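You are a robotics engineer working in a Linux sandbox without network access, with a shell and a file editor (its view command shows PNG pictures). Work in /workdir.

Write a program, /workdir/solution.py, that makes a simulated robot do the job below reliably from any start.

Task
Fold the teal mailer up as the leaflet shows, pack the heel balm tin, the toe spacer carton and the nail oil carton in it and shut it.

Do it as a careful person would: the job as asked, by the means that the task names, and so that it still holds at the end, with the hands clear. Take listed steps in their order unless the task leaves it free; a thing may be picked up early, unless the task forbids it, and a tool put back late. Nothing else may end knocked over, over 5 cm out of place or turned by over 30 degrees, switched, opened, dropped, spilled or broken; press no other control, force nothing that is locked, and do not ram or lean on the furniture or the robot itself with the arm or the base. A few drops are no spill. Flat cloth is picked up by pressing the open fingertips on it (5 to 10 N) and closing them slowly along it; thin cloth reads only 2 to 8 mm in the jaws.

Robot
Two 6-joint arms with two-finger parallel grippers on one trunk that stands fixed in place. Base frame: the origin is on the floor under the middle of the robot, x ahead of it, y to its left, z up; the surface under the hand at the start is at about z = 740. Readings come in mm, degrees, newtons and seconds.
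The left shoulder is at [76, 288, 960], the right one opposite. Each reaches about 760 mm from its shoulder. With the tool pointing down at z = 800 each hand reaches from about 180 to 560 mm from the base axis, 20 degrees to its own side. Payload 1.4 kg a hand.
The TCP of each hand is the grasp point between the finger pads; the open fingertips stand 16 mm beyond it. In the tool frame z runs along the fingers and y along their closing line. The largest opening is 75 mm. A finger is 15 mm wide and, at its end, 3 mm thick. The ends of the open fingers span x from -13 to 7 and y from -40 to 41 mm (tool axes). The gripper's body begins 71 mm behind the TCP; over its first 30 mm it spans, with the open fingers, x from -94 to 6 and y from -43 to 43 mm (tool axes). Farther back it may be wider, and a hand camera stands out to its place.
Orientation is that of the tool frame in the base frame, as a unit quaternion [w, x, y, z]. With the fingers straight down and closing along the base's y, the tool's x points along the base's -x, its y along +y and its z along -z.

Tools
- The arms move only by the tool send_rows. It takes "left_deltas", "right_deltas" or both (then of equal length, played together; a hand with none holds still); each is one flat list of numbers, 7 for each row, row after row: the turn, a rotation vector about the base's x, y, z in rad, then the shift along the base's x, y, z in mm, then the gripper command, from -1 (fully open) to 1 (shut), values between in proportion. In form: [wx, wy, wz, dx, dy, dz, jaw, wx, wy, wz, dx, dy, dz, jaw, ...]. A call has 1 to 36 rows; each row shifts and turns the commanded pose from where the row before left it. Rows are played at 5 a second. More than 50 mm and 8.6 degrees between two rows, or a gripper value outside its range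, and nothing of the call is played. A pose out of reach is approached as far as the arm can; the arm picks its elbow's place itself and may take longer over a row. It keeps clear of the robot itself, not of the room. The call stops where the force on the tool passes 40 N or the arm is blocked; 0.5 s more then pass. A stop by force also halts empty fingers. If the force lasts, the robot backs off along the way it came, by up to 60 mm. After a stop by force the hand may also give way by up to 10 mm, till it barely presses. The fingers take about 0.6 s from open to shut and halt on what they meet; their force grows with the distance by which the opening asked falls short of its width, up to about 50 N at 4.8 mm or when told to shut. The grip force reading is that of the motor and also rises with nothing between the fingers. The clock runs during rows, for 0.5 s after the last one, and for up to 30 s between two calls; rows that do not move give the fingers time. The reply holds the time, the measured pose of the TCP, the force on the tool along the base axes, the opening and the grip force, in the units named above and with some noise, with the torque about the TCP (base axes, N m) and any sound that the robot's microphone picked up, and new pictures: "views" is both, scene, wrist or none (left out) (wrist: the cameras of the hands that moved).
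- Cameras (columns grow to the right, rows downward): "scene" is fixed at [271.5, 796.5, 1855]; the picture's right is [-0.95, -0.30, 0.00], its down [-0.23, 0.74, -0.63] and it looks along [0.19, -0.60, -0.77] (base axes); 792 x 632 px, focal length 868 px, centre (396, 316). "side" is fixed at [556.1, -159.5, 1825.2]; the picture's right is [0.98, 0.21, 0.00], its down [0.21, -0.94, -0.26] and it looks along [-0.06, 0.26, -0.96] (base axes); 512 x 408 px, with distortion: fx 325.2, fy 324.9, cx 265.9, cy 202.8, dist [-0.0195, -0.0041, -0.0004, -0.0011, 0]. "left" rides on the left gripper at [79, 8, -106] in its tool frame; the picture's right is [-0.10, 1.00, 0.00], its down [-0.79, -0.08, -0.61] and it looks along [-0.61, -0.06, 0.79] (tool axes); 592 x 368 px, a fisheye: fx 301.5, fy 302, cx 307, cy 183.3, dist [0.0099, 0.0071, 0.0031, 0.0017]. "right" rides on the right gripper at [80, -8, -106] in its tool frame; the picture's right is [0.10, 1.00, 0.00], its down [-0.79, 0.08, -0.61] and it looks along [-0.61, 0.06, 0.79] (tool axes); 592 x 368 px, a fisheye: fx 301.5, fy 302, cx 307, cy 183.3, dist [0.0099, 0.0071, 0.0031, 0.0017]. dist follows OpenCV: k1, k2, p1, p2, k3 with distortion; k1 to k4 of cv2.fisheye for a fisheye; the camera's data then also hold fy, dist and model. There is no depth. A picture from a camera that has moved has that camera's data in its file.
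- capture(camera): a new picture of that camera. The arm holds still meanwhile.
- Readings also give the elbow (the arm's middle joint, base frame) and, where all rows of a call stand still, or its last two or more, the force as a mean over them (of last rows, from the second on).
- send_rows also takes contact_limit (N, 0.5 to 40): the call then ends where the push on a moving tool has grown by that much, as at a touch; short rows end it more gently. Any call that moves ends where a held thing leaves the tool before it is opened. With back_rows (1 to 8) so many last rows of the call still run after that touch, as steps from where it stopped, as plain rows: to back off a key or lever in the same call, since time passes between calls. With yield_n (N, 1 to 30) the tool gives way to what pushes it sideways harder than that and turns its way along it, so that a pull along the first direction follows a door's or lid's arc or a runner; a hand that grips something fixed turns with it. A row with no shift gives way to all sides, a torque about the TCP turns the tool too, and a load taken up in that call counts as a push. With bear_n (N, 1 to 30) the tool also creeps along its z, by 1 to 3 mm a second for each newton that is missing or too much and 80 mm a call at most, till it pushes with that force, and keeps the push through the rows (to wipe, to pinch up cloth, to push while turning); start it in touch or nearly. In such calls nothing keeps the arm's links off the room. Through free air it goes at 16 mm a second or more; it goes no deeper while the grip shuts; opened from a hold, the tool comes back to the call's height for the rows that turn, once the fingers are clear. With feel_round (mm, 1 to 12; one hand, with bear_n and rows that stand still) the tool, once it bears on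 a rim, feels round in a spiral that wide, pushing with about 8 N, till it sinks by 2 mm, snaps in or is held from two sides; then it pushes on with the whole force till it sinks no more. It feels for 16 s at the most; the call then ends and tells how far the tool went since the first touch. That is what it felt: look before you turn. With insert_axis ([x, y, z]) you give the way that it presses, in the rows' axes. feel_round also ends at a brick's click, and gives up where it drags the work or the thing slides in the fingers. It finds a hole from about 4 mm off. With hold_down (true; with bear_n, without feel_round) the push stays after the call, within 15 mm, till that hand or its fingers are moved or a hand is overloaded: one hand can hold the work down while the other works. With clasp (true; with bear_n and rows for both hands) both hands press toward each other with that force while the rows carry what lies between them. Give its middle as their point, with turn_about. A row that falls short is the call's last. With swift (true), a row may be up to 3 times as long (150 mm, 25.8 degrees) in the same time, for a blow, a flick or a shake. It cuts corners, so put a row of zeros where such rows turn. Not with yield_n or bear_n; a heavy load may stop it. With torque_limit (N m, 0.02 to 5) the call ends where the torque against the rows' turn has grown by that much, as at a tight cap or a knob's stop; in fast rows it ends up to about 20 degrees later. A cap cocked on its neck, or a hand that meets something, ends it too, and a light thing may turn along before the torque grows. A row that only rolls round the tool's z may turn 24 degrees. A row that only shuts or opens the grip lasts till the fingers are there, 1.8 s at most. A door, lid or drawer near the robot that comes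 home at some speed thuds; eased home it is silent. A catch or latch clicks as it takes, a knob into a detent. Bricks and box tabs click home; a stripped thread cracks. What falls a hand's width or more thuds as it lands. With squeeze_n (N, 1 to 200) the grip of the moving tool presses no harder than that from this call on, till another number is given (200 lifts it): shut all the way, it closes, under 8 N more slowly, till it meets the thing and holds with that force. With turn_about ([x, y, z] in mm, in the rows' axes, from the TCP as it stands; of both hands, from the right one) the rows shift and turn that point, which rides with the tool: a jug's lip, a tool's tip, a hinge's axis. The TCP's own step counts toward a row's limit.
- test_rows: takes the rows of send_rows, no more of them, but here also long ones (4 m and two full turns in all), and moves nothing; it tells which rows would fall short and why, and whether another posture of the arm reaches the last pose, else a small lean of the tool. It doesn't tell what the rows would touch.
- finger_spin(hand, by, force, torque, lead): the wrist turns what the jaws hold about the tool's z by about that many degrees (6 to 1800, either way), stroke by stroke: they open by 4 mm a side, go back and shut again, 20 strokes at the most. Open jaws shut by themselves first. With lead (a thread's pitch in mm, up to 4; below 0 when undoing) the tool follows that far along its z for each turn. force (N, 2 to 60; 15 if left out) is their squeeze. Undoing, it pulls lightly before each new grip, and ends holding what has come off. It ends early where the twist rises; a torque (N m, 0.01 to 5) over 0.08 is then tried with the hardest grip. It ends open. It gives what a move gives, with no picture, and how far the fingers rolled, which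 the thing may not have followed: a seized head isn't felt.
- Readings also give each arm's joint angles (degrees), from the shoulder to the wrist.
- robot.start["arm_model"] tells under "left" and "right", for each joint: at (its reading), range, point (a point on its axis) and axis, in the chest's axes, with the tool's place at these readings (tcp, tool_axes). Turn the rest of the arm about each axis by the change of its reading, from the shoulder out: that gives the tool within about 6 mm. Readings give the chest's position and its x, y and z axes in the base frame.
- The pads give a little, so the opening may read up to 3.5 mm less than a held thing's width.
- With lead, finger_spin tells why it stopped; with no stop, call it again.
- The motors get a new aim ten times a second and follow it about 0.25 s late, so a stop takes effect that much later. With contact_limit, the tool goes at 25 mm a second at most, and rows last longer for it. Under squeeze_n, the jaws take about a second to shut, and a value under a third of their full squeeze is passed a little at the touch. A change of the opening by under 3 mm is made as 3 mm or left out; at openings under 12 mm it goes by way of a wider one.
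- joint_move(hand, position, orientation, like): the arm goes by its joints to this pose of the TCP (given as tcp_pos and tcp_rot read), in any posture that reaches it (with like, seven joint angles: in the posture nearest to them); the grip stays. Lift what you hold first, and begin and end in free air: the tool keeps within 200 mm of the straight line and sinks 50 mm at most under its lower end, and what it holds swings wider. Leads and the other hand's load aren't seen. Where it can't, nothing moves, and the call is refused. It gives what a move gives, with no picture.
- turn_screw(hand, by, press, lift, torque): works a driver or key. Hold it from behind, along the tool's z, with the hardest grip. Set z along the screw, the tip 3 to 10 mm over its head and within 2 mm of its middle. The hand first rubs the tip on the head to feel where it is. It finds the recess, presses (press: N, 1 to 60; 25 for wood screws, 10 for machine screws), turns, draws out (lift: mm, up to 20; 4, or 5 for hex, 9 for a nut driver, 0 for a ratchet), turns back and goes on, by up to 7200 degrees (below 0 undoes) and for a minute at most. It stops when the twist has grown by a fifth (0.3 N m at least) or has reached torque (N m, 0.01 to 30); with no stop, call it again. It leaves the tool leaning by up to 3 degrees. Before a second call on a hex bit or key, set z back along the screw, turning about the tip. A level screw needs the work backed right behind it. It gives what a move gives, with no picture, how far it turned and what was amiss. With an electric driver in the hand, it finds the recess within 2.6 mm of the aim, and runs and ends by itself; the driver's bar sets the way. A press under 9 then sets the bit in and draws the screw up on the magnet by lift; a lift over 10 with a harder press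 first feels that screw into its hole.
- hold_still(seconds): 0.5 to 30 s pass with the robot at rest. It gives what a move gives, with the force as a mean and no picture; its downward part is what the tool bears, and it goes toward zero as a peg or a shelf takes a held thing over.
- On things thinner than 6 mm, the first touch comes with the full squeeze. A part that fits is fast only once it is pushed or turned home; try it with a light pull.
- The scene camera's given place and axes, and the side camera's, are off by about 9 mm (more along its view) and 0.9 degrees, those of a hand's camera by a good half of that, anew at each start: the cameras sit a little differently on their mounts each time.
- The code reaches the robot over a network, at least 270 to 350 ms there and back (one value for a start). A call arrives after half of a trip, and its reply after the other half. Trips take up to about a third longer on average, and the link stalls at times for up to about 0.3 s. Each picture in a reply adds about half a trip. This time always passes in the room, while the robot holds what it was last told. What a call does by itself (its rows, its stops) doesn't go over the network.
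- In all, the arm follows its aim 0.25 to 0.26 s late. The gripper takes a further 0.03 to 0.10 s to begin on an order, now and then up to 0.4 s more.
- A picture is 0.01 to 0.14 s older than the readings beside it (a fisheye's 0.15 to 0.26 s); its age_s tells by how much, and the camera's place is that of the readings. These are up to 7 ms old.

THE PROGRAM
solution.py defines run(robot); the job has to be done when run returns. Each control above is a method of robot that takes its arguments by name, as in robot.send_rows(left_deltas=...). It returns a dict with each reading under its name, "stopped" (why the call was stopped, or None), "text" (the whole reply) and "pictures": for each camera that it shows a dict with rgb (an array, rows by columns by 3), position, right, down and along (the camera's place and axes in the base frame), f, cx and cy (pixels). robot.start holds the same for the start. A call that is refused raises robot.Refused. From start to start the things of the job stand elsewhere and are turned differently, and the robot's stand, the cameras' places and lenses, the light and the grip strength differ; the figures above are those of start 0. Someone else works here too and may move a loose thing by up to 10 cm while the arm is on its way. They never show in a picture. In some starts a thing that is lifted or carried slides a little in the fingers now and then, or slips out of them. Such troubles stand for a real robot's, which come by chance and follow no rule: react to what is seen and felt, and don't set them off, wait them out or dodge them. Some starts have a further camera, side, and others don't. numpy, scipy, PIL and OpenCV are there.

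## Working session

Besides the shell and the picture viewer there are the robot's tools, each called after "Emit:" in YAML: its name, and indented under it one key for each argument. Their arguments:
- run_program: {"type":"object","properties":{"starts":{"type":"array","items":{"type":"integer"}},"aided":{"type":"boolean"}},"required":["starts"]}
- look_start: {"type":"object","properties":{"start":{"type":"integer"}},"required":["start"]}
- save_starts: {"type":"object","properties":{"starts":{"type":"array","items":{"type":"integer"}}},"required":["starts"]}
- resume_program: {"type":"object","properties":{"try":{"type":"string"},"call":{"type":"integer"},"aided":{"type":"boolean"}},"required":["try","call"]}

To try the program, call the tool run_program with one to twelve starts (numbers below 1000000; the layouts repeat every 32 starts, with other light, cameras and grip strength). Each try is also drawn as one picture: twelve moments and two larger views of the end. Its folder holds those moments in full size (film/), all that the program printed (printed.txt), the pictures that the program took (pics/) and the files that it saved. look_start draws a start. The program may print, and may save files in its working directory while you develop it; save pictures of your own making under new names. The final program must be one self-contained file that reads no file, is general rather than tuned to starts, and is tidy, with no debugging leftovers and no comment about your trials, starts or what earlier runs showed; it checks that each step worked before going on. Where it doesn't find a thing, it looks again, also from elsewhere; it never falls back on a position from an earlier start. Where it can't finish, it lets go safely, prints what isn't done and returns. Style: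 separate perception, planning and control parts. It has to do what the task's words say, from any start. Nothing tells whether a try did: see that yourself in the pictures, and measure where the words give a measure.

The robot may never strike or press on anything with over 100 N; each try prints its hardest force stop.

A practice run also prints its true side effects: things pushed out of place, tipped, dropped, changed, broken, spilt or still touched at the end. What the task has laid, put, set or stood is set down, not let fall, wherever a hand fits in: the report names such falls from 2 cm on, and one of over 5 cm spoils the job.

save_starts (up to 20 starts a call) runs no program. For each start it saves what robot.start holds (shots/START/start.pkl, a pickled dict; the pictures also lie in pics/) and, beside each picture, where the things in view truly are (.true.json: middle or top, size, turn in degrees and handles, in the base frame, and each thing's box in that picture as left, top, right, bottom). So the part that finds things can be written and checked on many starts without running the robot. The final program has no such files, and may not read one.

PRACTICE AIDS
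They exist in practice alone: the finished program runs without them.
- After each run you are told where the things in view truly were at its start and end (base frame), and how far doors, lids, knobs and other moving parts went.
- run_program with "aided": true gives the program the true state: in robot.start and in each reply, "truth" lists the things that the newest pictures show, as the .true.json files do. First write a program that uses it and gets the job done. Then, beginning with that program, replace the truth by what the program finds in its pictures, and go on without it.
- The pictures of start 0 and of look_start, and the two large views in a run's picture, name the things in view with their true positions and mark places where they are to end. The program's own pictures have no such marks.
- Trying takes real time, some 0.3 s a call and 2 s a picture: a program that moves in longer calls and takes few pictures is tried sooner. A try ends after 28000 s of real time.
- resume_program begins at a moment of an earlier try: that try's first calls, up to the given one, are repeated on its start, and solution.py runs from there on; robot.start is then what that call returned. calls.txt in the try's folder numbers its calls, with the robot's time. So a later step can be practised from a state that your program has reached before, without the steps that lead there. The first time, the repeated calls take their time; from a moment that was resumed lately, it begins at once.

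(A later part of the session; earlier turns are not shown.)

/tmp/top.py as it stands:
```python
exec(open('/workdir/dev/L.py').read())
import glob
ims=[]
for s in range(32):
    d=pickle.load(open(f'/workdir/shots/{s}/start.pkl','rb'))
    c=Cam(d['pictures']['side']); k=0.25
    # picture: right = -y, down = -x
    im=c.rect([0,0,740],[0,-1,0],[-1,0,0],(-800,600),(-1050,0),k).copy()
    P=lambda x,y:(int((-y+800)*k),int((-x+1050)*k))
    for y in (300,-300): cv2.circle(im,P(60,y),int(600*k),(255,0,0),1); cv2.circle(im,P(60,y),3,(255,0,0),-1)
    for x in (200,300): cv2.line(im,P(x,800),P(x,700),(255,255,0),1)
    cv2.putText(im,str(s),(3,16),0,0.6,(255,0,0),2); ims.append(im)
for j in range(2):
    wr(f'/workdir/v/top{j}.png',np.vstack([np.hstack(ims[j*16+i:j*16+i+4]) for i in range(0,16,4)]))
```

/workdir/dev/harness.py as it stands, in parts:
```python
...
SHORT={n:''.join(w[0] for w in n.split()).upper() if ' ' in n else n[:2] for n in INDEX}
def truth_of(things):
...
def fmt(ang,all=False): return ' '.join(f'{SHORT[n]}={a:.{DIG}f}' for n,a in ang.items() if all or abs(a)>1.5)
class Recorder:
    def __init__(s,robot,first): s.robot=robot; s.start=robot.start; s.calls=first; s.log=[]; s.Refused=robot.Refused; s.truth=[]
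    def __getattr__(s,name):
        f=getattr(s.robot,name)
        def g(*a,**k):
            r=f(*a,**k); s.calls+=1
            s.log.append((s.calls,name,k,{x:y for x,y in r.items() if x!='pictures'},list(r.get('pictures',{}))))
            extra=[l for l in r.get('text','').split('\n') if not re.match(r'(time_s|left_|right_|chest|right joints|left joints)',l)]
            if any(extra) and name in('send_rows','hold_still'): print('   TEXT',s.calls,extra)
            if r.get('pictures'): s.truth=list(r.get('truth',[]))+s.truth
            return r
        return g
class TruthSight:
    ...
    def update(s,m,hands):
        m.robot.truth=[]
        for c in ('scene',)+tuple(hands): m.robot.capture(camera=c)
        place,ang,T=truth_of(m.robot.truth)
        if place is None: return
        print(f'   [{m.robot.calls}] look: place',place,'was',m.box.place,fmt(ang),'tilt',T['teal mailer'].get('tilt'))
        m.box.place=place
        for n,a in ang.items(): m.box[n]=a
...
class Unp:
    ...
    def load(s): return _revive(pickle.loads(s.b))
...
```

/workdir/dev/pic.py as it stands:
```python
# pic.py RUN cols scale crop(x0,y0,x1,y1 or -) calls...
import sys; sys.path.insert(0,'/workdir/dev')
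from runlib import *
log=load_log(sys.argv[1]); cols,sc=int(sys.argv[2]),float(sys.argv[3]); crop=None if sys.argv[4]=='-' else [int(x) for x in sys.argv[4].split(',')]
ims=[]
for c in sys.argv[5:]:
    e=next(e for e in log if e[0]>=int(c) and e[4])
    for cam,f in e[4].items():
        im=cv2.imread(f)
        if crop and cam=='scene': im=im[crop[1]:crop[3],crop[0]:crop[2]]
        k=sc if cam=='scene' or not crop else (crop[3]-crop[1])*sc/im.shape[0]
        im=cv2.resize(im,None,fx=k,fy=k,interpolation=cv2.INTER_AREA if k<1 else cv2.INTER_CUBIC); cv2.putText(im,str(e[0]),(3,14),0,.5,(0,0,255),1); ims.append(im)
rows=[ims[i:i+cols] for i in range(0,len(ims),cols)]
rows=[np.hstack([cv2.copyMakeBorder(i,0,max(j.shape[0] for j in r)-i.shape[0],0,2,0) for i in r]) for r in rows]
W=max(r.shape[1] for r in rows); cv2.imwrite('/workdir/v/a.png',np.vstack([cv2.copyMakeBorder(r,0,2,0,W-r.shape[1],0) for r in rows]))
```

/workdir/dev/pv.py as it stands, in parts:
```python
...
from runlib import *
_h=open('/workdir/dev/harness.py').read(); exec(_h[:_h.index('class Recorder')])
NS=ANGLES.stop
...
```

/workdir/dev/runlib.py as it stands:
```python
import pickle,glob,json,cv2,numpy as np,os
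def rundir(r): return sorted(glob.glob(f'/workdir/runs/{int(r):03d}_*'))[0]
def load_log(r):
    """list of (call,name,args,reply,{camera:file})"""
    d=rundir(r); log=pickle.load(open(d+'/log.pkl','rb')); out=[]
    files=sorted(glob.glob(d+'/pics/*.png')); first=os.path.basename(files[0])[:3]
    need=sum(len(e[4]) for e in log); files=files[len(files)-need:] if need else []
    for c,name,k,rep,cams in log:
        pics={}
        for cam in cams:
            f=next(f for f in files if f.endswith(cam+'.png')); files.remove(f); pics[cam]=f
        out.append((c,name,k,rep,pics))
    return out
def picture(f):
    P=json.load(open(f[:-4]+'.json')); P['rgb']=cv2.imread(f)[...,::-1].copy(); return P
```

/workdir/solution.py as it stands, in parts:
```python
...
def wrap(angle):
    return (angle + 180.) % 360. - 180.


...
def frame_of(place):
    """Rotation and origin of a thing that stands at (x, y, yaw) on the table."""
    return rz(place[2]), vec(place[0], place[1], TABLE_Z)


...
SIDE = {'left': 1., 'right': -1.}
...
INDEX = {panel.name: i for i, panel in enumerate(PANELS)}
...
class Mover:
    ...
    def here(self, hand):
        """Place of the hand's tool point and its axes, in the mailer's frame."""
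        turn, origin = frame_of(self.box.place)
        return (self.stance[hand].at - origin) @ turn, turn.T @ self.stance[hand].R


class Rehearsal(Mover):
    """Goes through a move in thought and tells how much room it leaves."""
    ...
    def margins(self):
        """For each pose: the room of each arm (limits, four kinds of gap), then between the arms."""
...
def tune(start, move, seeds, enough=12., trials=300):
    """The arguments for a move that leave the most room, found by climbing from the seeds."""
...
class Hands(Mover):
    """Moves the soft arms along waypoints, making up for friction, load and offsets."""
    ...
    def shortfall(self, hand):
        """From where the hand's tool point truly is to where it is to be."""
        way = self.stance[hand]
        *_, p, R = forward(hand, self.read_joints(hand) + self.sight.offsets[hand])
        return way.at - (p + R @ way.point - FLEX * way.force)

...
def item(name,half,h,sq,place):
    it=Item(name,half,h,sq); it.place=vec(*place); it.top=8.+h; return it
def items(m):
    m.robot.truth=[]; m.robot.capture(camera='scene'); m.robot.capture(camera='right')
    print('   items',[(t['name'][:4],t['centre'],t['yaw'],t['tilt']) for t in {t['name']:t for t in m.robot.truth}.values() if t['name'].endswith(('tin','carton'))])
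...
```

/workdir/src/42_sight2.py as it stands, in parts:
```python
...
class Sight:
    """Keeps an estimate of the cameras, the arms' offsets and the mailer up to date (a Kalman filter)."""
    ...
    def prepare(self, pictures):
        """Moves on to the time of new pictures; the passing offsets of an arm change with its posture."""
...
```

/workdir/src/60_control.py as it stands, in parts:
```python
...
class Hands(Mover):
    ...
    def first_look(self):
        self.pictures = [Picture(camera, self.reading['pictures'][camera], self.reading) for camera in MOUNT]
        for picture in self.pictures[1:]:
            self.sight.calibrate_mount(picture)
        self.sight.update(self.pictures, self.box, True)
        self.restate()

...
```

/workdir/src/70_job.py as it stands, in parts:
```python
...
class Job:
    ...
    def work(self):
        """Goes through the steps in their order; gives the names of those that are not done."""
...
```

```bash
cd /workdir && cat > src/90_main.py <<'E'


def run(robot):
    hands = Hands(robot, Sight())
    hands.first_look()
    undone = Job(hands).work()
    print('Not done: ' + ', '.join(undone) if undone else 'The mailer is packed and shut.')
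E
cp dev/harness.py dev/harness_old.py; sed -i 's#dev/harness.py#dev/harness_old.py#' dev/pv.py
python3 - <<'E'
s=open('/workdir/dev/harness_old.py').read()
s=s[:s.index('class Recorder')]+'''
import io, builtins
LOG=[]
def log(*a): LOG.append(' '.join(map(str,a)))
def print(*a): log(*a); builtins.print(*a)
def ints(v): return '['+' '.join(f'{x:.0f}' for x in v)+']'
class Recorder:
    def __init__(s,robot,first): s.robot=robot; s.start=robot.start; s.calls=first; s.log=[]; s.Refused=robot.Refused; s.truth=[]
    def __getattr__(s,name):
        f=getattr(s.robot,name)
        def g(*a,**k):
            r=f(*a,**k); s.calls+=1
            s.log.append((s.calls,name,k,{x:y for x,y in r.items() if x!='pictures'},list(r.get('pictures',{}))))
            extra=[l for l in r.get('text','').split('\\n') if not re.match(r'(time_s|left_|right_|chest|right joints|left joints)',l)]
            if any(extra) and name in('send_rows','hold_still'): log('   TEXT',s.calls,str(extra)[:230])
            if r.get('pictures'): s.truth=list(r.get('truth',[]))+s.truth
            return r
        return g
class DevHands(Hands):
    def note(s,hand,tag):
        T,o=frame_of(s.box.place)
        log(f'      ~{s.robot.calls} {tag} {hand[0]} at',ints(s.here(hand)[0]),'short',ints(s.shortfall(hand)@T),'w',s.reading[hand+'_width'])
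    def move(s,hand,*ways,**k):
        snap=SNAP.get(CUR[0])
        if snap and SPLIT and len(ways)>1:
            for w in ways: s.move(hand,w,**k)
            return
        try: super().move(hand,*ways,**k)
        finally: s.note(hand,'move')
        if snap: s.photograph(*snap); s.compare('peek')
    def travel(s,hand,goal):
        try: super().travel(hand,goal)
        finally: s.note(hand,'travel')
    def photograph(s,*c): s.robot.truth=[]; return super().photograph(*c)
    def compare(s,tag,before=None):
        place,ang,T=truth_of(s.robot.truth); b=s.box
        if place is None: return log(f'   [{s.robot.calls}] {tag}',ints(b.place),' '.join(f'{SHORT[n]}={b[n]:.0f}' for n in INDEX if before is None or abs(b[n]-before[INDEX[n]])>4))
        e=b.place-place; e[2]=wrap(e[2]); tilt=T['teal mailer'].get('tilt'); last=s.__dict__.setdefault('lastT',{})
        log(f'   [{s.robot.calls}] {tag}',ints(place),'err',ints(e),' '.join(f'{SHORT[n]}={a:.0f}({b[n]-a:+.0f})' for n,a in ang.items() if abs(a-last.get(n,0))>3 or abs(b[n]-a)>6),f'TILT {tilt}' if tilt else '')
        last.update({n:a for n,a in ang.items() if abs(a-last.get(n,0))>3})
    def observe(s,*hands):
        before=s.sight.mean[ANGLES].copy(); exp=s.box.place.copy(); pre=_dumps(({k:v for k,v in s.sight.__dict__.items() if k!='fit'},s.box,s.touched,{k:v for k,v in s.reading.items() if k not in('pictures','truth')}))
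        seen=super().observe(*hands); LOOKS[s.robot.calls]=pre; d=s.box.place-exp
        s.compare('look '+''.join(h[0] for h in hands)+f' {s.sight.fit.agreement:.2f}'+('' if seen else ' UNSEEN')+(' moved'+ints(d) if np.abs(d).max()>6 else ''),before); return seen
    def item_err(s,item,tag):
        T=truth_of(s.robot.truth)[2].get(item.name)
        log(f'   [{s.robot.calls}] {tag} {item.name[:4]}',ints(item.place),f'top {item.top:.0f} q {LASTQ[0]:.2f}',*(['true',ints(T['centre']),T['yaw'],'tilt',T.get('tilt')] if T else []))
    def look_at(s,item):
        try: super().look_at(item)
        finally: s.item_err(item,'look_at')
LASTQ=[0]; _find_thing=find_thing
def find_thing(*a,**k):
    r=_find_thing(*a,**k); LASTQ[0]=r[1]; return r
class Enough(Exception): pass
class DevJob(Job):
    def mark(s):
        m=s.m; MARKS[m.robot.calls]=_dumps(s)
    def steps(s):
        for name,done,advance in super().steps():
            def go(name=name,advance=advance):
                s.mark()
                if STOP and name.startswith(STOP): raise Enough()
                s.count[name]+=1
                if s.count[name]>MAXTRY: raise Enough()
                log(f'# {name} @{s.m.robot.calls} t={s.m.reading["time_s"]:.0f} real={time.time()-T0:.0f}'); advance()
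            yield name,done,go
    def spot(s,item,*a,**k):
        r=super().spot(item,*a,**k); s.m.item_err(item,f'spot {r}'); return r
    def attempt(s,move,options,least):
        c,room=tune(s.m,move,options); r=Rehearsal(s.m); move(r,**c); M=r.margins(); i=M.min(0).argmin()
        log(f' = {move.__name__} {COLS[i]}={room:.0f}@{M[:,i].argmin()}/{len(M)}{"" if room>=least else " REFUSED"}',' '.join(f'{k}={v:.0f}' if not isinstance(v,str) else v for k,v in c.items() if isinstance(v,(float,int,str,np.floating)))[:110],ints(c['route'][-1]) if len(c.get('route',())) else '')
        CUR[0]=move.__name__
        try:
            if room>=least: move(s.m,**c)
        finally: CUR[0]=None
        return room>=least
COLS=['Lik','Lbox','Ltab','Lblk','Ltrunk','Rik','Rbox','Rtab','Rblk','Rtrunk','arms']
MARKS={}; LOOKS={}; CUR=[None]; SNAP={}; SPLIT=False; STOP=None; MAXTRY=7; T0=time.time(); RESUME=None
def _dumps(o):
    import sys,types
    mod=sys.modules.setdefault('solmod',types.ModuleType('solmod'))
    for k,v in list(globals().items()):
        if isinstance(v,(type,types.FunctionType)) and getattr(v,'__module__',None) in (globals().get('__name__'),'solmod','builtins',None) and getattr(v,'__qualname__','')==k:
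            v.__module__='solmod'; setattr(mod,k,v)
    return pickle.dumps(o)
DevHands.__getstate__=lambda s:{**{k:v for k,v in s.__dict__.items() if k not in('robot','pictures')},'reading':{k:v for k,v in s.reading.items() if k not in('pictures','truth')}}
Sight.__getstate__=lambda s:{k:v for k,v in s.__dict__.items() if k!='fit'}
def run(robot):
    global T0; T0=time.time(); LOG.clear(); MARKS.clear(); LOOKS.clear()
    rec=Recorder(robot,RESUME[1] if RESUME else 0); job=None
    try:
        if RESUME:
            d=[x for x in os.listdir('/workdir/runs') if x.startswith(RESUME[0])][0]; _dumps(0)
            MARKS.update({k:v for k,v in pickle.load(open(f'/workdir/runs/{d}/marks.pkl','rb')).items() if k<=RESUME[1]})
            job=pickle.loads(MARKS[RESUME[1]]); job.m.robot=rec; job.count.clear(); job.m.observe(*SIDE)
            if 'prepare' in globals(): prepare(job)
        else:
            m=DevHands(rec,Sight()); m.first_look(); job=DevJob(m)
        print('UNDONE',job.work()[:1])
    except Enough: print('stopped')
    except Exception: print(traceback.format_exc()[-900:])
    finally:
        print('calls',rec.calls,'time',job and job.m.reading['time_s'],'real',round(time.time()-T0))
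        for n,o in (('marks',MARKS),('looks',LOOKS),('log',rec.log)): pickle.dump(o,open(n+'.pkl','wb'))
        open('trace.txt','w').write('\\n'.join(LOG)+'\\n')
'''
open('/workdir/dev/harness.py','w').write(s)
E
cat > mk.sh <<'E'
# usage: sh mk.sh 'python settings'
cd /workdir; cat src/[0-8]*.py dev/harness.py > solution.py; printf '%s\n' "$1" >> solution.py; python3 -c "exec(open('solution.py').read())"
E
cat > last.sh <<'E'
cd /workdir; D=$(ls -d runs/${1}* | tail -1); echo $D; grep -v '^      ~' $D/trace.txt
E
sh mk.sh ''; (python3 dev/dry.py $(seq 1 31) > /tmp/dry.txt 2>&1 &)
```

```text
(no output)
```

Emit:
run_program:
  starts: [0]
  aided: true

```text
start 0: the program ran to its end; ended at 1203 s after 430 calls; force stops 1, the hardest at 165 N; side effects: parcel right side is still touched; parcel right inner is still touched; parcel front is still touched; picture: runs/040_start0/film.png
truly, at the start (base frame, mm): teal mailer middle [357.0, 34.0, 741.0], turned -76.0 degrees; heel balm tin middle [579.0, -226.0, 756.0], turned 132.0 degrees; teal mailer inside top [360.0, 35.0, 743.0], turned -76.0 degrees; toe spacer carton middle [524.0, -285.0, 756.0], turned 137.0 degrees; nail oil carton middle [473.0, -340.0, 757.0], turned 142.0 degrees; teal mailer front wall middle [266.0, 12.0, 741.0], turned to 0.0 degrees (shut 90.0, open 0.0); teal mailer left outer wall middle [325.0, 165.0, 741.0], turned to 0.0 degrees (shut 90.0, open 0.0); teal mailer left front ear middle [237.0, 136.0, 741.0], turned to -0.0 degrees (shut 90.0, open 0.0); teal mailer back wall middle [447.0, 56.0, 741.0], turned to -0.0 degrees (shut 90.0, open 0.0); teal mailer left wall top middle [316.0, 199.0, 741.0], turned to 0.0 degrees (shut 90.0, open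 0.0); teal mailer left back ear middle [415.0, 180.0, 741.0], turned to 0.0 degrees (shut 90.0, open 0.0); teal mailer left inner wall middle [308.0, 232.0, 741.0], turned to 0.0 degrees (shut 90.0, open 0.0); teal mailer right outer wall middle [389.0, -97.0, 741.0], turned to 0.0 degrees (shut 90.0, open 0.0); teal mailer right front ear middle [298.0, -111.0, 741.0], turned to -0.0 degrees (shut 90.0, open 0.0); teal mailer right inner wall middle [405.0, -164.0, 741.0], turned to 0.0 degrees (shut 90.0, open 0.0); teal mailer right back ear middle [476.0, -68.0, 741.0], turned to 0.0 degrees (shut 90.0, open 0.0)
truly, at the end (base frame, mm): teal mailer middle [307.0, -148.0, 972.0], turned -77.0 degrees; heel balm tin middle [579.0, -226.0, 756.0], turned 132.0 degrees; teal mailer inside top [311.0, -147.0, 971.0], turned -77.0 degrees; toe spacer carton middle [524.0, -285.0, 756.0], turned 137.0 degrees; nail oil carton middle [473.0, -340.0, 757.0], turned 142.0 degrees; teal mailer right front ear middle [316.0, -241.0, 1034.0], turned to 89.6 degrees (shut 90.0, open 0.0); teal mailer right outer wall middle [347.0, -240.0, 1011.0], turned to 90.0 degrees (shut 90.0, open 0.0); teal mailer right inner wall middle [347.0, -231.0, 1013.0], turned to 115.3 degrees (shut 90.0, open 0.0); teal mailer right wall top middle [364.0, -229.0, 1038.0], turned to 59.8 degrees (shut 90.0, open 0.0); teal mailer right back ear middle [379.0, -232.0, 991.0], turned to 89.6 degrees (shut 90.0, open 0.0); teal mailer front wall middle [269.0, -148.0, 1034.0], turned to 82.4 degrees (shut 90.0, open 0.0); teal mailer back wall middle [377.0, -133.0, 961.0], turned to 82.5 degrees (shut 90.0, open 0.0); teal mailer right lid wing middle [461.0, -221.0, 1044.0], turned to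 0.9 degrees (shut 90.0, open 0.0); teal mailer lid middle [435.0, -110.0, 1028.0], turned to -0.6 degrees (shut 90.0, open 0.0); teal mailer left front ear middle [270.0, -46.0, 1007.0], turned to 86.5 degrees (shut 90.0, open 0.0); teal mailer left back ear middle [333.0, -35.0, 964.0], turned to 80.7 degrees (shut 90.0, open 0.0)
truly, parts that move: teal mailer front wall turns from 90 (shut) to 0 (open) degrees: 0 at the start, 0 to 144.4 on the way, 82.4 at the end; teal mailer left outer wall turns from 90 (shut) to 0 (open) degrees: 0 at the start, 0 to 9.6 on the way, 2.2 at the end; teal mailer left front ear turns from 90 (shut) to 0 (open) degrees: -0 at the start, -13.8 to 165.7 on the way, 86.5 at the end; teal mailer back wall turns from 90 (shut) to 0 (open) degrees: -0 at the start, -0.1 to 148.4 on the way, 82.5 at the end; teal mailer left wall top turns from 90 (shut) to 0 (open) degrees: 0 at the start, 0 to 0.2 on the way, 0.2 at the end; teal mailer left back ear turns from 90 (shut) to 0 (open) degrees: 0 at the start, -26.6 to 156.6 on the way, 80.7 at the end; teal mailer left inner wall turns from 90 (shut) to 0 (open) degrees: 0 at the start, 0 to 0.4 on the way, 0.4 at the end; teal mailer right outer wall turns from 90 (shut) to 0 (open) degrees: 0 at the start, 0 to 90.4 on the way, 90 at the end
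lock the right side wall: the tabs do not click home
letting go: the right arm was stopped: stopped in row 1 (right hand): the force on the tool passed its limit at 165 N (the readings are from after the stop); the commanded pose is now the measured one
letting go: the mailer is not seen
letting go: the mailer is not seen
lock the right side wall: the mailer is not seen
letting go: the mailer is not seen
letting go: the mailer is not seen
letting go: the mailer is not seen
lock the right side wall: the mailer is not seen
letting go: the mailer is not seen
letting go: the mailer is not seen
letting go: the mailer is not seen
lock the right side wall: the mailer is not seen
letting go: the mailer is not seen
letting go: the mailer is not seen
letting go: the mailer is not seen
lock the right side wall: the mailer is not seen
letting go: the mailer is not seen
letting go: the mailer is not seen
letting go: the mailer is not seen
lock the right side wall: the mailer is not seen
letting go: the mailer is not seen
letting go: the mailer is not seen
letting go: the mailer is not seen
stopped
calls 430 time 1201.8 real 2960
```

```bash
cd /workdir; sh last.sh
```

```text
runs/040_start0
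# find the things @0 t=0 real=5
   [5] look lr 0.97 [357 34 14] err [4 -7 -1]  
   [5] spot True toe  [526 -301 138] top 25 q 0.40 true [524 -285 756] 137.0 tilt 0
   [5] spot True nail [479 -348 142] top 26 q 0.35 true [473 -340 757] 142.0 tilt 0
   [5] spot True heel [583 -243 -4] top 25 q 0.41 true [579 -226 756] 132.0 tilt 0
   [8] look lr 0.97 [357 34 14] err [4 -7 -1]  
# fold up the front wall @8 t=10 real=26
 = pry_up Ltrunk=7@3/13 lean=6 along=-63 left camera=1 
   [11] look l 0.98 [357 34 14] err [3 -7 -1]  
   [19] look lr 0.97 [355 34 13] err [3 -7 -0]  
# fold up the front wall @19 t=42 real=74
 = pry_up Ltrunk=4@3/13 REFUSED lean=6 along=-62 left camera=1 
 = drag_blank Rik=11@0/15 u=30 v=0 lean=0 camera=180 left [385 60 28]
   [22] look l 0.95 [355 34 13] err [3 -6 -1] fr=6(-0) 
   [29] look lr 0.96 moved[-22 -15 -16] [359 51 13] err [4 -6 -1]  
# fold up the front wall @29 t=64 real=110
 = pry_up Ltrunk=7@3/13 lean=5 along=-65 left camera=1 
   [32] look l 0.98 [359 51 13] err [3 -6 -1]  
   [40] look lr 0.97 [358 51 13] err [4 -6 -1]  
# fold up the front wall @40 t=92 real=159
 = carry Ltrunk=10@0/25 lean=11 along=-34 tilt=5 left camera=1 [420 120 100]
   [43] look l 0.97 [358 51 13] err [3 -6 -1] fr=20(+0) 
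   [53] look lr 0.94 moved[-4 25 3] [411 152 104] err [5 -7 -1]  
# fold up the front wall @53 t=123 real=229
 = set_front_wall Rik=11@0/25 lean=9 along=45 tilt=20 left camera=1 angle=150 
   [56] look l 0.96 [411 152 104] err [5 -7 -1] fr=48(+0) 
   [65] look lr 0.97 [409 156 104] err [5 -6 -1] fr=76(+0) 
# fold up the back wall @65 t=153 real=294
 = pin_for_lid Rbox=5@3/6 u=-14 v=34 lean_u=-18 lean_v=8 camera=83 
   [68] look r 0.94 [409 156 104] err [4 -8 -1] LFE=-5(+3) RFE=-5(+2) 
 = lift_lid Rbox=7@0/21 lean=-12 azimuth=183 push=8 
   [72] look l 0.93 [409 156 104] err [5 -7 -1]  
   [79] look lr 0.95 [409 156 104] err [4 -7 -1] ba=17(+0) 
# fold up the back wall @79 t=187 real=357
 = raise_back_wall Rbox=-7@16/27 lean=2 along=44 
   [82] look l 0.89 [409 156 104] err [4 -8 -1]  
   [90] look lr 0.95 [409 156 104] err [3 -8 -1] ba=45(+1) 
# fold up the back wall @90 t=211 real=408
 = set_back_wall Lbox=10@9/30 lean=10 along=51 stop_lean_u=-48 stop_lean_v=12 stop_camera=76 angle=160 
   [95] look r 0.96 [409 156 104] err [3 -7 -1]  
   [99] look l 0.91 [408 158 103] err [4 -7 -1]  
   [112] look lr 0.86 moved[8 -20 4] [416 138 107] err [4 -8 -1] ba=84(+0) LBE=-11(+9) RBE=-11(+10) 
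# fold in the left ears @112 t=255 real=483
 = carry Rik=11@0/25 lean=10 along=0 tilt=13 left camera=1 [380 70 0]
   [115] look l 0.88 [416 138 107] err [5 -9 -1] RBE=-11(+9) 
   [125] look lr 0.90 [383 77 2] err [2 -9 -1]  
# fold in the left ears @125 t=286 real=565
 = hold Lik=12@0/13 lean=30 along=-63 tilt=11 right camera=-1 
   [128] look r 0.86 [383 77 2] err [1 -9 -1] fr=70(+1) ba=69(-1) RBE=-11(+6) 
 = fold_front_ear Lbox=15@11/18 first_u=-9 first_v=50 first_camera=95 last_u=-1 last_v=44 last_camera=128 side=1 angle=159 
   [135] look l 0.93 [382 78 1] err [3 -8 -1] fr=85(+1) 
 = fold_back_ear Lik=14@0/18 first_u=5 first_v=53 first_camera=181 last_u=-25 last_v=26 last_camera=268 side=1 angle=159 
   [140] look l 0.91 [382 78 1] err [2 -8 -1]  
   [146] look lr 0.90 [382 78 1] err [3 -9 -1] ba=66(-0) LFE=87(-3) LBE=81(-2) 
# fold in the right ears @146 t=337 real=697
 = hold Rik=12@0/13 lean=30 along=63 tilt=11 left camera=1 
   [152] look l 0.95 [383 78 1] err [3 -9 -1] fr=76(+1) 
 = fold_front_ear Lbox=13@0/18 first_u=-9 first_v=50 first_camera=95 last_u=-1 last_v=44 last_camera=128 side=-1 angle=159 
   [159] look r 0.92 [387 80 1] err [3 -8 -1] fr=85(-1) 
 = fold_back_ear Rblk=13@2/18 first_u=10 first_v=56 first_camera=175 last_u=-25 last_v=22 last_camera=252 side=-1 angle=159 
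   [164] look r 0.91 [388 81 2] err [3 -10 -1]  
   [171] look lr 0.95 [388 80 2] err [4 -9 -1] ba=62(-0) RFE=90(+0) RBE=85(+1) 
# lock the right side wall @171 t=402 real=840
 = stand_back_wall Rbox=-3@3/8 lean_u=11 lean_v=65 camera=188 side=-1 
   [175] look r 0.94 [388 80 2] err [3 -10 -1]  
 = raise_side_wall Lbox=4@1/21 lean=30 along=-9 side=-1 
   [181] look r 0.88 [388 80 1] err [3 -12 -1] fr=92(-0) ba=84(+0) 
   [190] look lr 0.94 [391 81 2] err [3 -11 -1]  
# lock the right side wall @190 t=440 real=942
 = roll_side_wall Rbox=13@15/22 lean=34 along=-8 first_lean=29 side=-1 
   [193] look r 0.89 [391 81 2] err [3 -11 -1] RO=39(+0) 
lock the right side wall: the tabs do not click home
   TEXT 213 ['stops so far: 1, the hardest at 165 N', 'stopped in row 1 (right hand): the force on the tool passed its limit at 165 N (the readings are from after the stop); the commanded pose is now the measured one']
letting go: the right arm was stopped: stopped in row 1 (right hand): the force on the tool passed its limit at 165 N (the readings are from after the stop); the commanded pose is now the measured one
   TEXT 214 ['stops so far: 1, the hardest at 165 N']
   TEXT 215 ['stops so far: 1, the hardest at 165 N']
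   TEXT 216 ['stops so far: 1, the hardest at 165 N']
   TEXT 217 ['stops so far: 1, the hardest at 165 N']
   TEXT 218 ['stops so far: 1, the hardest at 165 N']
   [221] look lr 0.13 UNSEEN [318 -261 12] err [76 331 -11] fr=88(+4) RBE=90(-7) RO=90(+0) RT=60(+30) RI=115(-25) TILT 23
   TEXT 222 ['stops so far: 1, the hardest at 165 N']
   TEXT 223 ['stops so far: 1, the hardest at 165 N']
   TEXT 224 ['stops so far: 1, the hardest at 165 N']
   [227] look lr 0.05 UNSEEN [302 -149 12] err [92 219 -12] RBE=90(-7) RT=60(+30) RI=115(-25) TILT 34
letting go: the mailer is not seen
   TEXT 228 ['stops so far: 1, the hardest at 165 N']
   TEXT 229 ['stops so far: 1, the hardest at 165 N']
   TEXT 230 ['stops so far: 1, the hardest at 165 N']
   TEXT 231 ['stops so far: 1, the hardest at 165 N']
   [234] look lr 0.10 UNSEEN [322 -254 10] err [72 324 -10] RBE=90(-7) RT=60(+30) RI=115(-25) TILT 23
   TEXT 235 ['stops so far: 1, the hardest at 165 N']
   TEXT 236 ['stops so far: 1, the hardest at 165 N']
   [239] look lr 0.04 UNSEEN [306 -148 12] err [88 218 -12] RBE=90(-7) RT=60(+30) RI=115(-25) TILT 33
letting go: the mailer is not seen
# lock the right side wall @239 t=573 real=1342
   TEXT 240 ['stops so far: 1, the hardest at 165 N']
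 = hold Rik=12@0/13 lean=30 along=63 tilt=11 left camera=1 
   TEXT 241 ['stops so far: 1, the hardest at 165 N']
   [243] look l 0.30 UNSEEN [324 -255 10] err [70 325 -10] RBE=90(-7) RT=60(+30) RI=115(-25) TILT 23
lock the right side wall: the mailer is not seen
   TEXT 244 ['stops so far: 1, the hardest at 165 N']
   TEXT 245 ['stops so far: 1, the hardest at 165 N']
   [248] look lr 0.10 UNSEEN [324 -255 10] err [70 325 -10] RBE=90(-7) RT=60(+30) RI=115(-25) TILT 23
   TEXT 249 ['stops so far: 1, the hardest at 165 N']
   TEXT 250 ['stops so far: 1, the hardest at 165 N']
   [253] look lr 0.08 UNSEEN [307 -148 12] err [86 218 -12] RBE=90(-7) RT=60(+30) RI=115(-25) TILT 34
letting go: the mailer is not seen
   TEXT 254 ['stops so far: 1, the hardest at 165 N']
   TEXT 255 ['stops so far: 1, the hardest at 165 N']
   TEXT 256 ['stops so far: 1, the hardest at 165 N']
   TEXT 257 ['stops so far: 1, the hardest at 165 N']
   [260] look lr 0.13 UNSEEN [325 -254 10] err [69 324 -10] RBE=90(-7) RT=60(+30) RI=115(-25) TILT 24
   TEXT 261 ['stops so far: 1, the hardest at 165 N']
   TEXT 262 ['stops so far: 1, the hardest at 165 N']
   [265] look lr 0.15 UNSEEN [305 -148 14] err [89 218 -13] RBE=90(-7) RT=60(+30) RI=115(-25) TILT 34
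letting go: the mailer is not seen
   TEXT 266 ['stops so far: 1, the hardest at 165 N']
   TEXT 267 ['stops so far: 1, the hardest at 165 N']
   TEXT 268 ['stops so far: 1, the hardest at 165 N']
   TEXT 269 ['stops so far: 1, the hardest at 165 N']
   [272] look lr 0.10 UNSEEN [326 -254 10] err [68 324 -10] fr=85(+6) RBE=90(-7) RT=60(+30) RI=115(-25) TILT 24
   TEXT 273 ['stops so far: 1, the hardest at 165 N']
   TEXT 274 ['stops so far: 1, the hardest at 165 N']
   [277] look lr 0.15 UNSEEN [306 -150 12] err [88 220 -12] fr=85(+7) RBE=90(-7) RT=60(+30) RI=115(-25) TILT 34
letting go: the mailer is not seen
# lock the right side wall @277 t=701 real=1688
   TEXT 278 ['stops so far: 1, the hardest at 165 N']
 = hold Rik=12@0/13 lean=30 along=63 tilt=11 left camera=1 
   TEXT 279 ['stops so far: 1, the hardest at 165 N']
   [281] look l 0.32 UNSEEN [326 -254 10] err [68 324 -10] fr=85(+7) RBE=90(-7) RT=60(+30) RI=115(-25) TILT 24
lock the right side wall: the mailer is not seen
   TEXT 282 ['stops so far: 1, the hardest at 165 N']
   TEXT 283 ['stops so far: 1, the hardest at 165 N']
   TEXT 284 ['stops so far: 1, the hardest at 165 N']
   [287] look lr 0.10 UNSEEN [326 -254 10] err [68 324 -10] fr=85(+7) RBE=90(-7) RT=60(+30) RI=115(-25) TILT 24
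   TEXT 288 ['stops so far: 1, the hardest at 165 N']
   TEXT 289 ['stops so far: 1, the hardest at 165 N']
   [292] look lr 0.17 UNSEEN [308 -149 12] err [86 219 -12] fr=84(+7) RBE=90(-7) RT=60(+30) RI=115(-25) TILT 35
letting go: the mailer is not seen
   TEXT 293 ['stops so far: 1, the hardest at 165 N']
   TEXT 294 ['stops so far: 1, the hardest at 165 N']
   TEXT 295 ['stops so far: 1, the hardest at 165 N']
   TEXT 296 ['stops so far: 1, the hardest at 165 N']
   [299] look lr 0.12 UNSEEN [324 -254 10] err [70 324 -10] fr=84(+8) RBE=90(-7) RT=60(+30) RI=115(-25) TILT 25
   TEXT 300 ['stops so far: 1, the hardest at 165 N']
   TEXT 301 ['stops so far: 1, the hardest at 165 N']
   [304] look lr 0.15 UNSEEN [306 -149 12] err [88 219 -12] fr=84(+8) RBE=90(-7) RT=60(+30) RI=115(-25) TILT 35
letting go: the mailer is not seen
   TEXT 305 ['stops so far: 1, the hardest at 165 N']
   TEXT 306 ['stops so far: 1, the hardest at 165 N']
   TEXT 307 ['stops so far: 1, the hardest at 165 N']
   TEXT 308 ['stops so far: 1, the hardest at 165 N']
   [311] look lr 0.12 UNSEEN [326 -254 10] err [68 324 -10] fr=84(+8) RBE=90(-7) RT=60(+30) RI=115(-25) TILT 25
   TEXT 312 ['stops so far: 1, the hardest at 165 N']
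   TEXT 313 ['stops so far: 1, the hardest at 165 N']
   [316] look lr 0.12 UNSEEN [307 -146 14] err [87 216 -13] fr=83(+9) RBE=90(-7) RT=60(+30) RI=115(-25) TILT 35
letting go: the mailer is not seen
# lock the right side wall @316 t=829 real=2031
   TEXT 317 ['stops so far: 1, the hardest at 165 N']
 = hold Rik=12@0/13 lean=30 along=63 tilt=11 left camera=1 
   TEXT 318 ['stops so far: 1, the hardest at 165 N']
   [320] look l 0.29 UNSEEN [328 -254 10] err [66 324 -10] fr=83(+9) RBE=90(-7) RT=60(+30) RI=115(-25) TILT 25
lock the right side wall: the mailer is not seen
   TEXT 321 ['stops so far: 1, the hardest at 165 N']
   TEXT 322 ['stops so far: 1, the hardest at 165 N']
   [325] look lr 0.12 UNSEEN [328 -254 10] err [66 324 -10] fr=83(+9) RBE=90(-7) RT=60(+30) RI=115(-25) TILT 25
   TEXT 326 ['stops so far: 1, the hardest at 165 N']
   TEXT 327 ['stops so far: 1, the hardest at 165 N']
   [330] look lr 0.14 UNSEEN [307 -150 12] err [86 220 -12] fr=83(+9) RBE=90(-7) RT=60(+30) RI=115(-25) TILT 36
letting go: the mailer is not seen
   TEXT 331 ['stops so far: 1, the hardest at 165 N']
   TEXT 332 ['stops so far: 1, the hardest at 165 N']
   TEXT 333 ['stops so far: 1, the hardest at 165 N']
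   TEXT 334 ['stops so far: 1, the hardest at 165 N']
   [337] look lr 0.12 UNSEEN [326 -253 10] err [68 323 -10] fr=82(+9) RBE=90(-7) RT=60(+30) RI=115(-25) TILT 25
   TEXT 338 ['stops so far: 1, the hardest at 165 N']
   TEXT 339 ['stops so far: 1, the hardest at 165 N']
   [342] look lr 0.14 UNSEEN [307 -148 12] err [87 218 -12] fr=82(+9) RBE=90(-7) RT=60(+30) RI=115(-25) TILT 36
letting go: the mailer is not seen
   TEXT 343 ['stops so far: 1, the hardest at 165 N']
   TEXT 344 ['stops so far: 1, the hardest at 165 N']
   TEXT 345 ['stops so far: 1, the hardest at 165 N']
   TEXT 346 ['stops so far: 1, the hardest at 165 N']
   [349] look lr 0.13 UNSEEN [326 -255 10] err [68 325 -10] fr=82(+9) RBE=90(-7) RT=60(+30) RI=115(-25) TILT 25
   TEXT 350 ['stops so far: 1, the hardest at 165 N']
   TEXT 351 ['stops so far: 1, the hardest at 165 N']
   [354] look lr 0.14 UNSEEN [306 -151 12] err [87 221 -12] fr=82(+9) RBE=90(-7) RT=60(+30) RI=115(-25) TILT 36
letting go: the mailer is not seen
# lock the right side wall @354 t=952 real=2333
   TEXT 355 ['stops so far: 1, the hardest at 165 N']
 = hold Rik=12@0/13 lean=30 along=63 tilt=11 left camera=1 
   TEXT 356 ['stops so far: 1, the hardest at 165 N']
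   [358] look l 0.29 UNSEEN [326 -255 10] err [68 325 -10] fr=82(+9) RBE=90(-7) RT=60(+30) RI=115(-25) TILT 25
lock the right side wall: the mailer is not seen
   TEXT 359 ['stops so far: 1, the hardest at 165 N']
   TEXT 360 ['stops so far: 1, the hardest at 165 N']
   [363] look lr 0.12 UNSEEN [326 -255 10] err [68 325 -10] fr=82(+9) RBE=90(-7) RT=60(+30) RI=115(-25) TILT 25
   TEXT 364 ['stops so far: 1, the hardest at 165 N']
   TEXT 365 ['stops so far: 1, the hardest at 165 N']
   [368] look lr 0.12 UNSEEN [306 -150 14] err [88 220 -13] fr=82(+9) RBE=90(-7) RT=60(+30) RI=115(-25) TILT 36
letting go: the mailer is not seen
   TEXT 369 ['stops so far: 1, the hardest at 165 N']
   TEXT 370 ['stops so far: 1, the hardest at 165 N']
   TEXT 371 ['stops so far: 1, the hardest at 165 N']
   TEXT 372 ['stops so far: 1, the hardest at 165 N']
   [375] look lr 0.13 UNSEEN [327 -255 10] err [67 325 -10] fr=82(+9) RBE=90(-7) RT=60(+30) RI=115(-25) TILT 25
   TEXT 376 ['stops so far: 1, the hardest at 165 N']
   TEXT 377 ['stops so far: 1, the hardest at 165 N']
   [380] look lr 0.15 UNSEEN [307 -148 12] err [87 218 -12] fr=82(+9) RBE=90(-7) RT=60(+30) RI=115(-25) TILT 36
letting go: the mailer is not seen
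   TEXT 381 ['stops so far: 1, the hardest at 165 N']
   TEXT 382 ['stops so far: 1, the hardest at 165 N']
   TEXT 383 ['stops so far: 1, the hardest at 165 N']
   TEXT 384 ['stops so far: 1, the hardest at 165 N']
   [387] look lr 0.12 UNSEEN [327 -253 10] err [67 323 -10] fr=82(+9) RBE=90(-7) RT=60(+30) RI=115(-25) TILT 25
   TEXT 388 ['stops so far: 1, the hardest at 165 N']
   TEXT 389 ['stops so far: 1, the hardest at 165 N']
   [392] look lr 0.16 UNSEEN [303 -148 14] err [91 218 -13] fr=82(+9) RBE=90(-7) RT=60(+30) RI=115(-25) TILT 36
letting go: the mailer is not seen
# lock the right side wall @392 t=1074 real=2635
   TEXT 393 ['stops so far: 1, the hardest at 165 N']
 = hold Rik=12@0/13 lean=30 along=63 tilt=11 left camera=1 
   TEXT 394 ['stops so far: 1, the hardest at 165 N']
   [396] look l 0.29 UNSEEN [325 -256 10] err [69 326 -10] fr=82(+9) RBE=90(-7) RT=60(+30) RI=115(-25) TILT 24
lock the right side wall: the mailer is not seen
   TEXT 397 ['stops so far: 1, the hardest at 165 N']
   TEXT 398 ['stops so far: 1, the hardest at 165 N']
   [401] look lr 0.12 UNSEEN [325 -256 10] err [69 326 -10] fr=82(+9) RBE=90(-7) RT=60(+30) RI=115(-25) TILT 24
   TEXT 402 ['stops so far: 1, the hardest at 165 N']
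   TEXT 403 ['stops so far: 1, the hardest at 165 N']
   [406] look lr 0.11 UNSEEN [307 -145 14] err [87 215 -13] fr=82(+9) RBE=90(-7) RT=60(+30) RI=115(-25) TILT 35
letting go: the mailer is not seen
   TEXT 407 ['stops so far: 1, the hardest at 165 N']
   TEXT 408 ['stops so far: 1, the hardest at 165 N']
   TEXT 409 ['stops so far: 1, the hardest at 165 N']
   TEXT 410 ['stops so far: 1, the hardest at 165 N']
   [413] look lr 0.12 UNSEEN [326 -254 10] err [68 324 -10] fr=82(+9) RBE=90(-7) RT=60(+30) RI=115(-25) TILT 25
   TEXT 414 ['stops so far: 1, the hardest at 165 N']
   TEXT 415 ['stops so far: 1, the hardest at 165 N']
   [418] look lr 0.16 UNSEEN [309 -151 12] err [85 221 -12] fr=82(+9) RBE=90(-7) RT=60(+30) RI=115(-25) TILT 35
letting go: the mailer is not seen
   TEXT 419 ['stops so far: 1, the hardest at 165 N']
   TEXT 420 ['stops so far: 1, the hardest at 165 N']
   TEXT 421 ['stops so far: 1, the hardest at 165 N']
   TEXT 422 ['stops so far: 1, the hardest at 165 N']
   [425] look lr 0.13 UNSEEN [326 -256 10] err [68 326 -10] fr=82(+9) RBE=90(-7) RT=60(+30) RI=115(-25) TILT 24
   TEXT 426 ['stops so far: 1, the hardest at 165 N']
   TEXT 427 ['stops so far: 1, the hardest at 165 N']
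   [430] look lr 0.14 UNSEEN [307 -147 12] err [86 217 -12] fr=82(+9) RBE=90(-7) RT=60(+30) RI=115(-25) TILT 35
letting go: the mailer is not seen
stopped
calls 430 time 1201.8 real 2960
```

```bash
cd /workdir && sed -n '/# lock the right side wall @190/,/\[221\]/p' runs/040_start0/trace.txt | cut -c1-150 | grep -v 'stops so far'; cat > dev/calls.py <<'E'
import sys,pickle,glob,numpy as np
np.set_printoptions(precision=1,suppress=True,linewidth=200)
d=sorted(glob.glob(f'/workdir/runs/{sys.argv[1]}*'))[0]
for c,name,k,r,p in pickle.load(open(d+'/log.pkl','rb')):
    if int(sys.argv[2])<=c<=int(sys.argv[3]) and name!='capture':
        for h in('left','right'):
            if h+'_deltas' in k:
                D=np.reshape(k[h+'_deltas'],(-1,7)); print(c,h[0],len(D),'sum',D[:,3:6].sum(0),'jaw',round(D[-1,6],2),k.get('squeeze_n',''),'pos',r[h+'_tcp_pos'],'F',r[h+'_force'],'w',r[h+'_width'],r[h+'_grasp_force'])
E
python3 dev/calls.py 040 194 216; sed -n '/# fold up the front wall @8/,/@19/p' runs/040_start0/trace.txt | cut -c1-100;  sed -n '/# fold up the front wall @29/,/@40/p' runs/040_start0/trace.txt | cut -c1-100
```

```text
# lock the right side wall @190 t=440 real=942
 = roll_side_wall Rbox=13@15/22 lean=34 along=-8 first_lean=29 side=-1 
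      ~191 travel r at [-8 -229 74] short [3 -0 2] w 0.0
   [193] look r 0.89 [391 81 2] err [3 -11 -1] RO=39(+0) 
      ~194 move r at [-8 -100 113] short [3 -4 -3] w 0.0
      ~195 move r at [-8 -50 66] short [3 -3 3] w 63.8
      ~196 move r at [-8 -75 24] short [1 -4 1] w 31.5
      ~197 move r at [-8 -84 13] short [1 -3 1] w 21.1
      ~198 move r at [-8 -100 13] short [2 -2 3] w 8.4
      ~199 move r at [-8 -100 35] short [1 -5 2] w 19.8
      ~200 move r at [-8 -100 35] short [1 -1 2] w 8.6
      ~201 move r at [-8 -100 23] short [3 -1 -8] w 8.6
      ~202 move r at [-8 -100 35] short [-1 -5 1] w 19.8
      ~203 move r at [-8 -100 35] short [-0 -1 1] w 8.6
      ~204 move r at [-8 -100 23] short [2 -1 -8] w 8.6
      ~205 move r at [-8 -100 35] short [-1 -5 1] w 19.8
      ~206 move r at [-8 -100 35] short [-1 -1 1] w 8.8
      ~207 move r at [-8 -100 23] short [0 -1 1] w 9.2
      ~208 move r at [-8 -100 35] short [-0 -5 -0] w 20.2
      ~209 move r at [-8 -100 35] short [0 -1 -0] w 8.4
      ~210 move r at [-8 -100 23] short [4 1 -7] w 8.6
lock the right side wall: the tabs do not click home
      ~211 move l at [-60 53 37] short [9 -7 14] w 26.0
      ~212 move l at [-58 78 100] short [12 -11 19] w 26.0
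      ~213 move r at [-13 -103 8] short [0 0 0] w 14.7
letting go: the right arm was stopped: stopped in row 1 (right hand): the force on the tool passed its limit at 165 N (the readings are from after the
      ~214 move l at [-67 112 145] short [-0 -2 0] w 26.0
      ~215 move r at [-40 -101 70] short [9 7 9] w 14.7
      ~216 travel l at [-64 292 271] short [2 -1 -2] w 26.0
      ~218 travel r at [-73 -430 271] short [6 8 7] w 15.0
   [221] look lr 0.13 UNSEEN [318 -261 12] err [76 331 -11] fr=88(+4) RBE=90(-7) RO=90(+0) RT=60(+30) RI=115(-25) TILT 23
194 r 11 sum [  3.7 140.3  55. ] jaw 1.0  pos [376.7, -27.7, 876.8] F [-0.1, -1.6, -2.2] w 0.0 35.2
195 r 7 sum [-10.2   9.8 -85.1] jaw -0.71  pos [377.5, 1.0, 815.7] F [-2.0, -2.5, 3.3] w 63.8 0.4
196 r 6 sum [  3.9   0.6 -29.1] jaw 0.17  pos [379.7, -3.8, 781.0] F [0.1, 0.7, 1.7] w 31.5 0.3
197 r 1 sum [ -1.3  -9.2 -14. ] jaw 0.39  pos [380.2, -9.7, 770.5] F [-0.5, -0.6, 2.4] w 21.1 0.6
198 r 7 sum [3.5 3.6 6. ] jaw 1.0 200.0 pos [379.0, -13.5, 768.7] F [-2.6, -2.4, 2.8] w 8.4 50.3
199 r 5 sum [ 7.7  6.5 38.1] jaw 0.47  pos [379.9, -11.1, 791.4] F [0.9, 1.7, -3.2] w 19.8 1.0
200 r 7 sum [0. 0. 0.] jaw 1.0 11.0 pos [380.1, -14.5, 791.3] F [1.9, 1.0, 0.3] w 8.6 29.3
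201 r 8 sum [-44.9 -35.9 -71.5] jaw 1.0  pos [378.2, -14.9, 785.6] F [-4.8, -3.2, 24.6] w 8.6 29.3
202 r 9 sum [44.9 35.9 71.5] jaw 0.47  pos [381.2, -10.8, 792.3] F [1.1, 0.8, -3.4] w 19.8 0.9
203 r 7 sum [0. 0. 0.] jaw 1.0 14.0 pos [381.2, -14.4, 792.5] F [2.3, 1.1, 0.9] w 8.6 30.6
204 r 9 sum [-53.3 -42.5 -79.7] jaw 1.0  pos [378.7, -14.8, 785.1] F [-5.4, -3.2, 27.1] w 8.6 29.7
205 r 10 sum [53.3 42.5 79.7] jaw 0.47  pos [381.6, -11.0, 792.2] F [2.0, 2.0, -2.1] w 19.8 0.7
206 r 7 sum [0. 0. 0.] jaw 1.0 9.0 pos [381.5, -14.6, 792.1] F [-0.7, 0.6, -0.1] w 8.8 12.4
207 r 8 sum [-39.4 -31.6 -65.9] jaw 1.0  pos [380.4, -14.7, 777.7] F [-1.4, -1.2, 13.6] w 9.2 9.7
208 r 9 sum [39.4 31.6 65.9] jaw 0.47  pos [381.1, -11.4, 794.0] F [0.6, -0.1, 0.3] w 20.2 0.8
209 r 7 sum [0. 0. 0.] jaw 1.0 16.0 pos [380.7, -14.9, 793.5] F [0.0, 0.9, -0.2] w 8.4 28.1
210 r 10 sum [-59.  -47.  -84.9] jaw 1.0  pos [377.2, -16.6, 783.1] F [-5.9, -3.7, 28.4] w 8.6 27.9
211 l 4 sum [ 0. -0.  0.] jaw 0.3  pos [321.9, 142.5, 774.6] F [-0.2, -0.6, 1.2] w 26.0 0.0
212 l 5 sum [ 4.2 24.5 68.7] jaw 0.3  pos [320.5, 170.2, 833.6] F [-0.3, 0.3, -2.2] w 26.0 0.0
213 r 4 sum [-0. -0. -0.] jaw 0.13  pos [370.4, -18.4, 762.8] F [0.7, 0.6, 0.9] w 14.7 0.7
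214 l 5 sum [ 5.2 22.4 69.7] jaw 0.31  pos [322.9, 194.7, 898.0] F [-0.5, -0.5, -2.0] w 26.0 0.1
215 r 5 sum [-28.    1.1  65.2] jaw 0.61  pos [334.2, -24.8, 814.8] F [2.7, 3.2, -1.5] w 14.7 1.2
216 l 13 sum [ -8.6 178.5 125. ] jaw 0.31  pos [316.0, 369.8, 1027.4] F [-1.1, -1.4, -2.2] w 26.0 0.0
# fold up the front wall @8 t=10 real=26
 = pry_up Ltrunk=7@3/13 lean=6 along=-63 left camera=1 
      ~9 travel l at [-55 -63 38] short [4 -0 -2] w 75.0
   [11] look l 0.98 [357 34 14] err [3 -7 -1]  
      ~12 move l at [-55 -63 3] short [5 -3 -2] w 74.6
      ~13 move l at [-55 -63 3] short [5 -4 -2] w 66.2
      ~14 move l at [-55 -63 3] short [-3 -6 10] w 35.9
      ~15 move l at [-55 -63 38] short [3 -2 2] w 75.0
      ~16 travel l at [43 333 271] short [2 -1 0] w 75.0
   [19] look lr 0.97 [355 34 13] err [3 -7 -0]  
# fold up the front wall @19 t=42 real=74
# fold up the front wall @29 t=64 real=110
 = pry_up Ltrunk=7@3/13 lean=5 along=-65 left camera=1 
      ~30 travel l at [-55 -65 38] short [0 -0 -0] w 75.0
   [32] look l 0.98 [359 51 13] err [3 -6 -1]  
      ~33 move l at [-55 -65 3] short [4 -3 -2] w 74.6
      ~34 move l at [-55 -65 3] short [5 -4 -2] w 61.8
      ~35 move l at [-55 -65 3] short [6 -5 2] w 59.2
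      ~36 move l at [-55 -65 38] short [2 -1 2] w 75.0
      ~37 travel l at [31 317 271] short [-0 -2 1] w 75.0
   [40] look lr 0.97 [358 51 13] err [4 -6 -1]  
# fold up the front wall @40 t=92 real=159
```

```bash
cd /workdir && python3 dev/pic.py 40 3 0.8 - 188 189 190 193 220 221; nproc; uptime; ps aux --sort=-%cpu | head -4 | cut -c1-150
```

```text
2
 07:15:53 up  1:11,  0 users,  load average: 0.00, 0.12, 0.24
USER       PID %CPU %MEM    VSZ   RSS TTY      STAT START   TIME COMMAND
root      1938  0.4  0.0      0     0 ?        I    06:21   0:13 [kdamond.0]
root         1  0.3  0.3  65144 12972 ?        S<Ll 06:03   0:13 /process_api --firecracker-init --addr 0.0.0.0:2024 --max-ws-buffer-size 32768 --bloc
```

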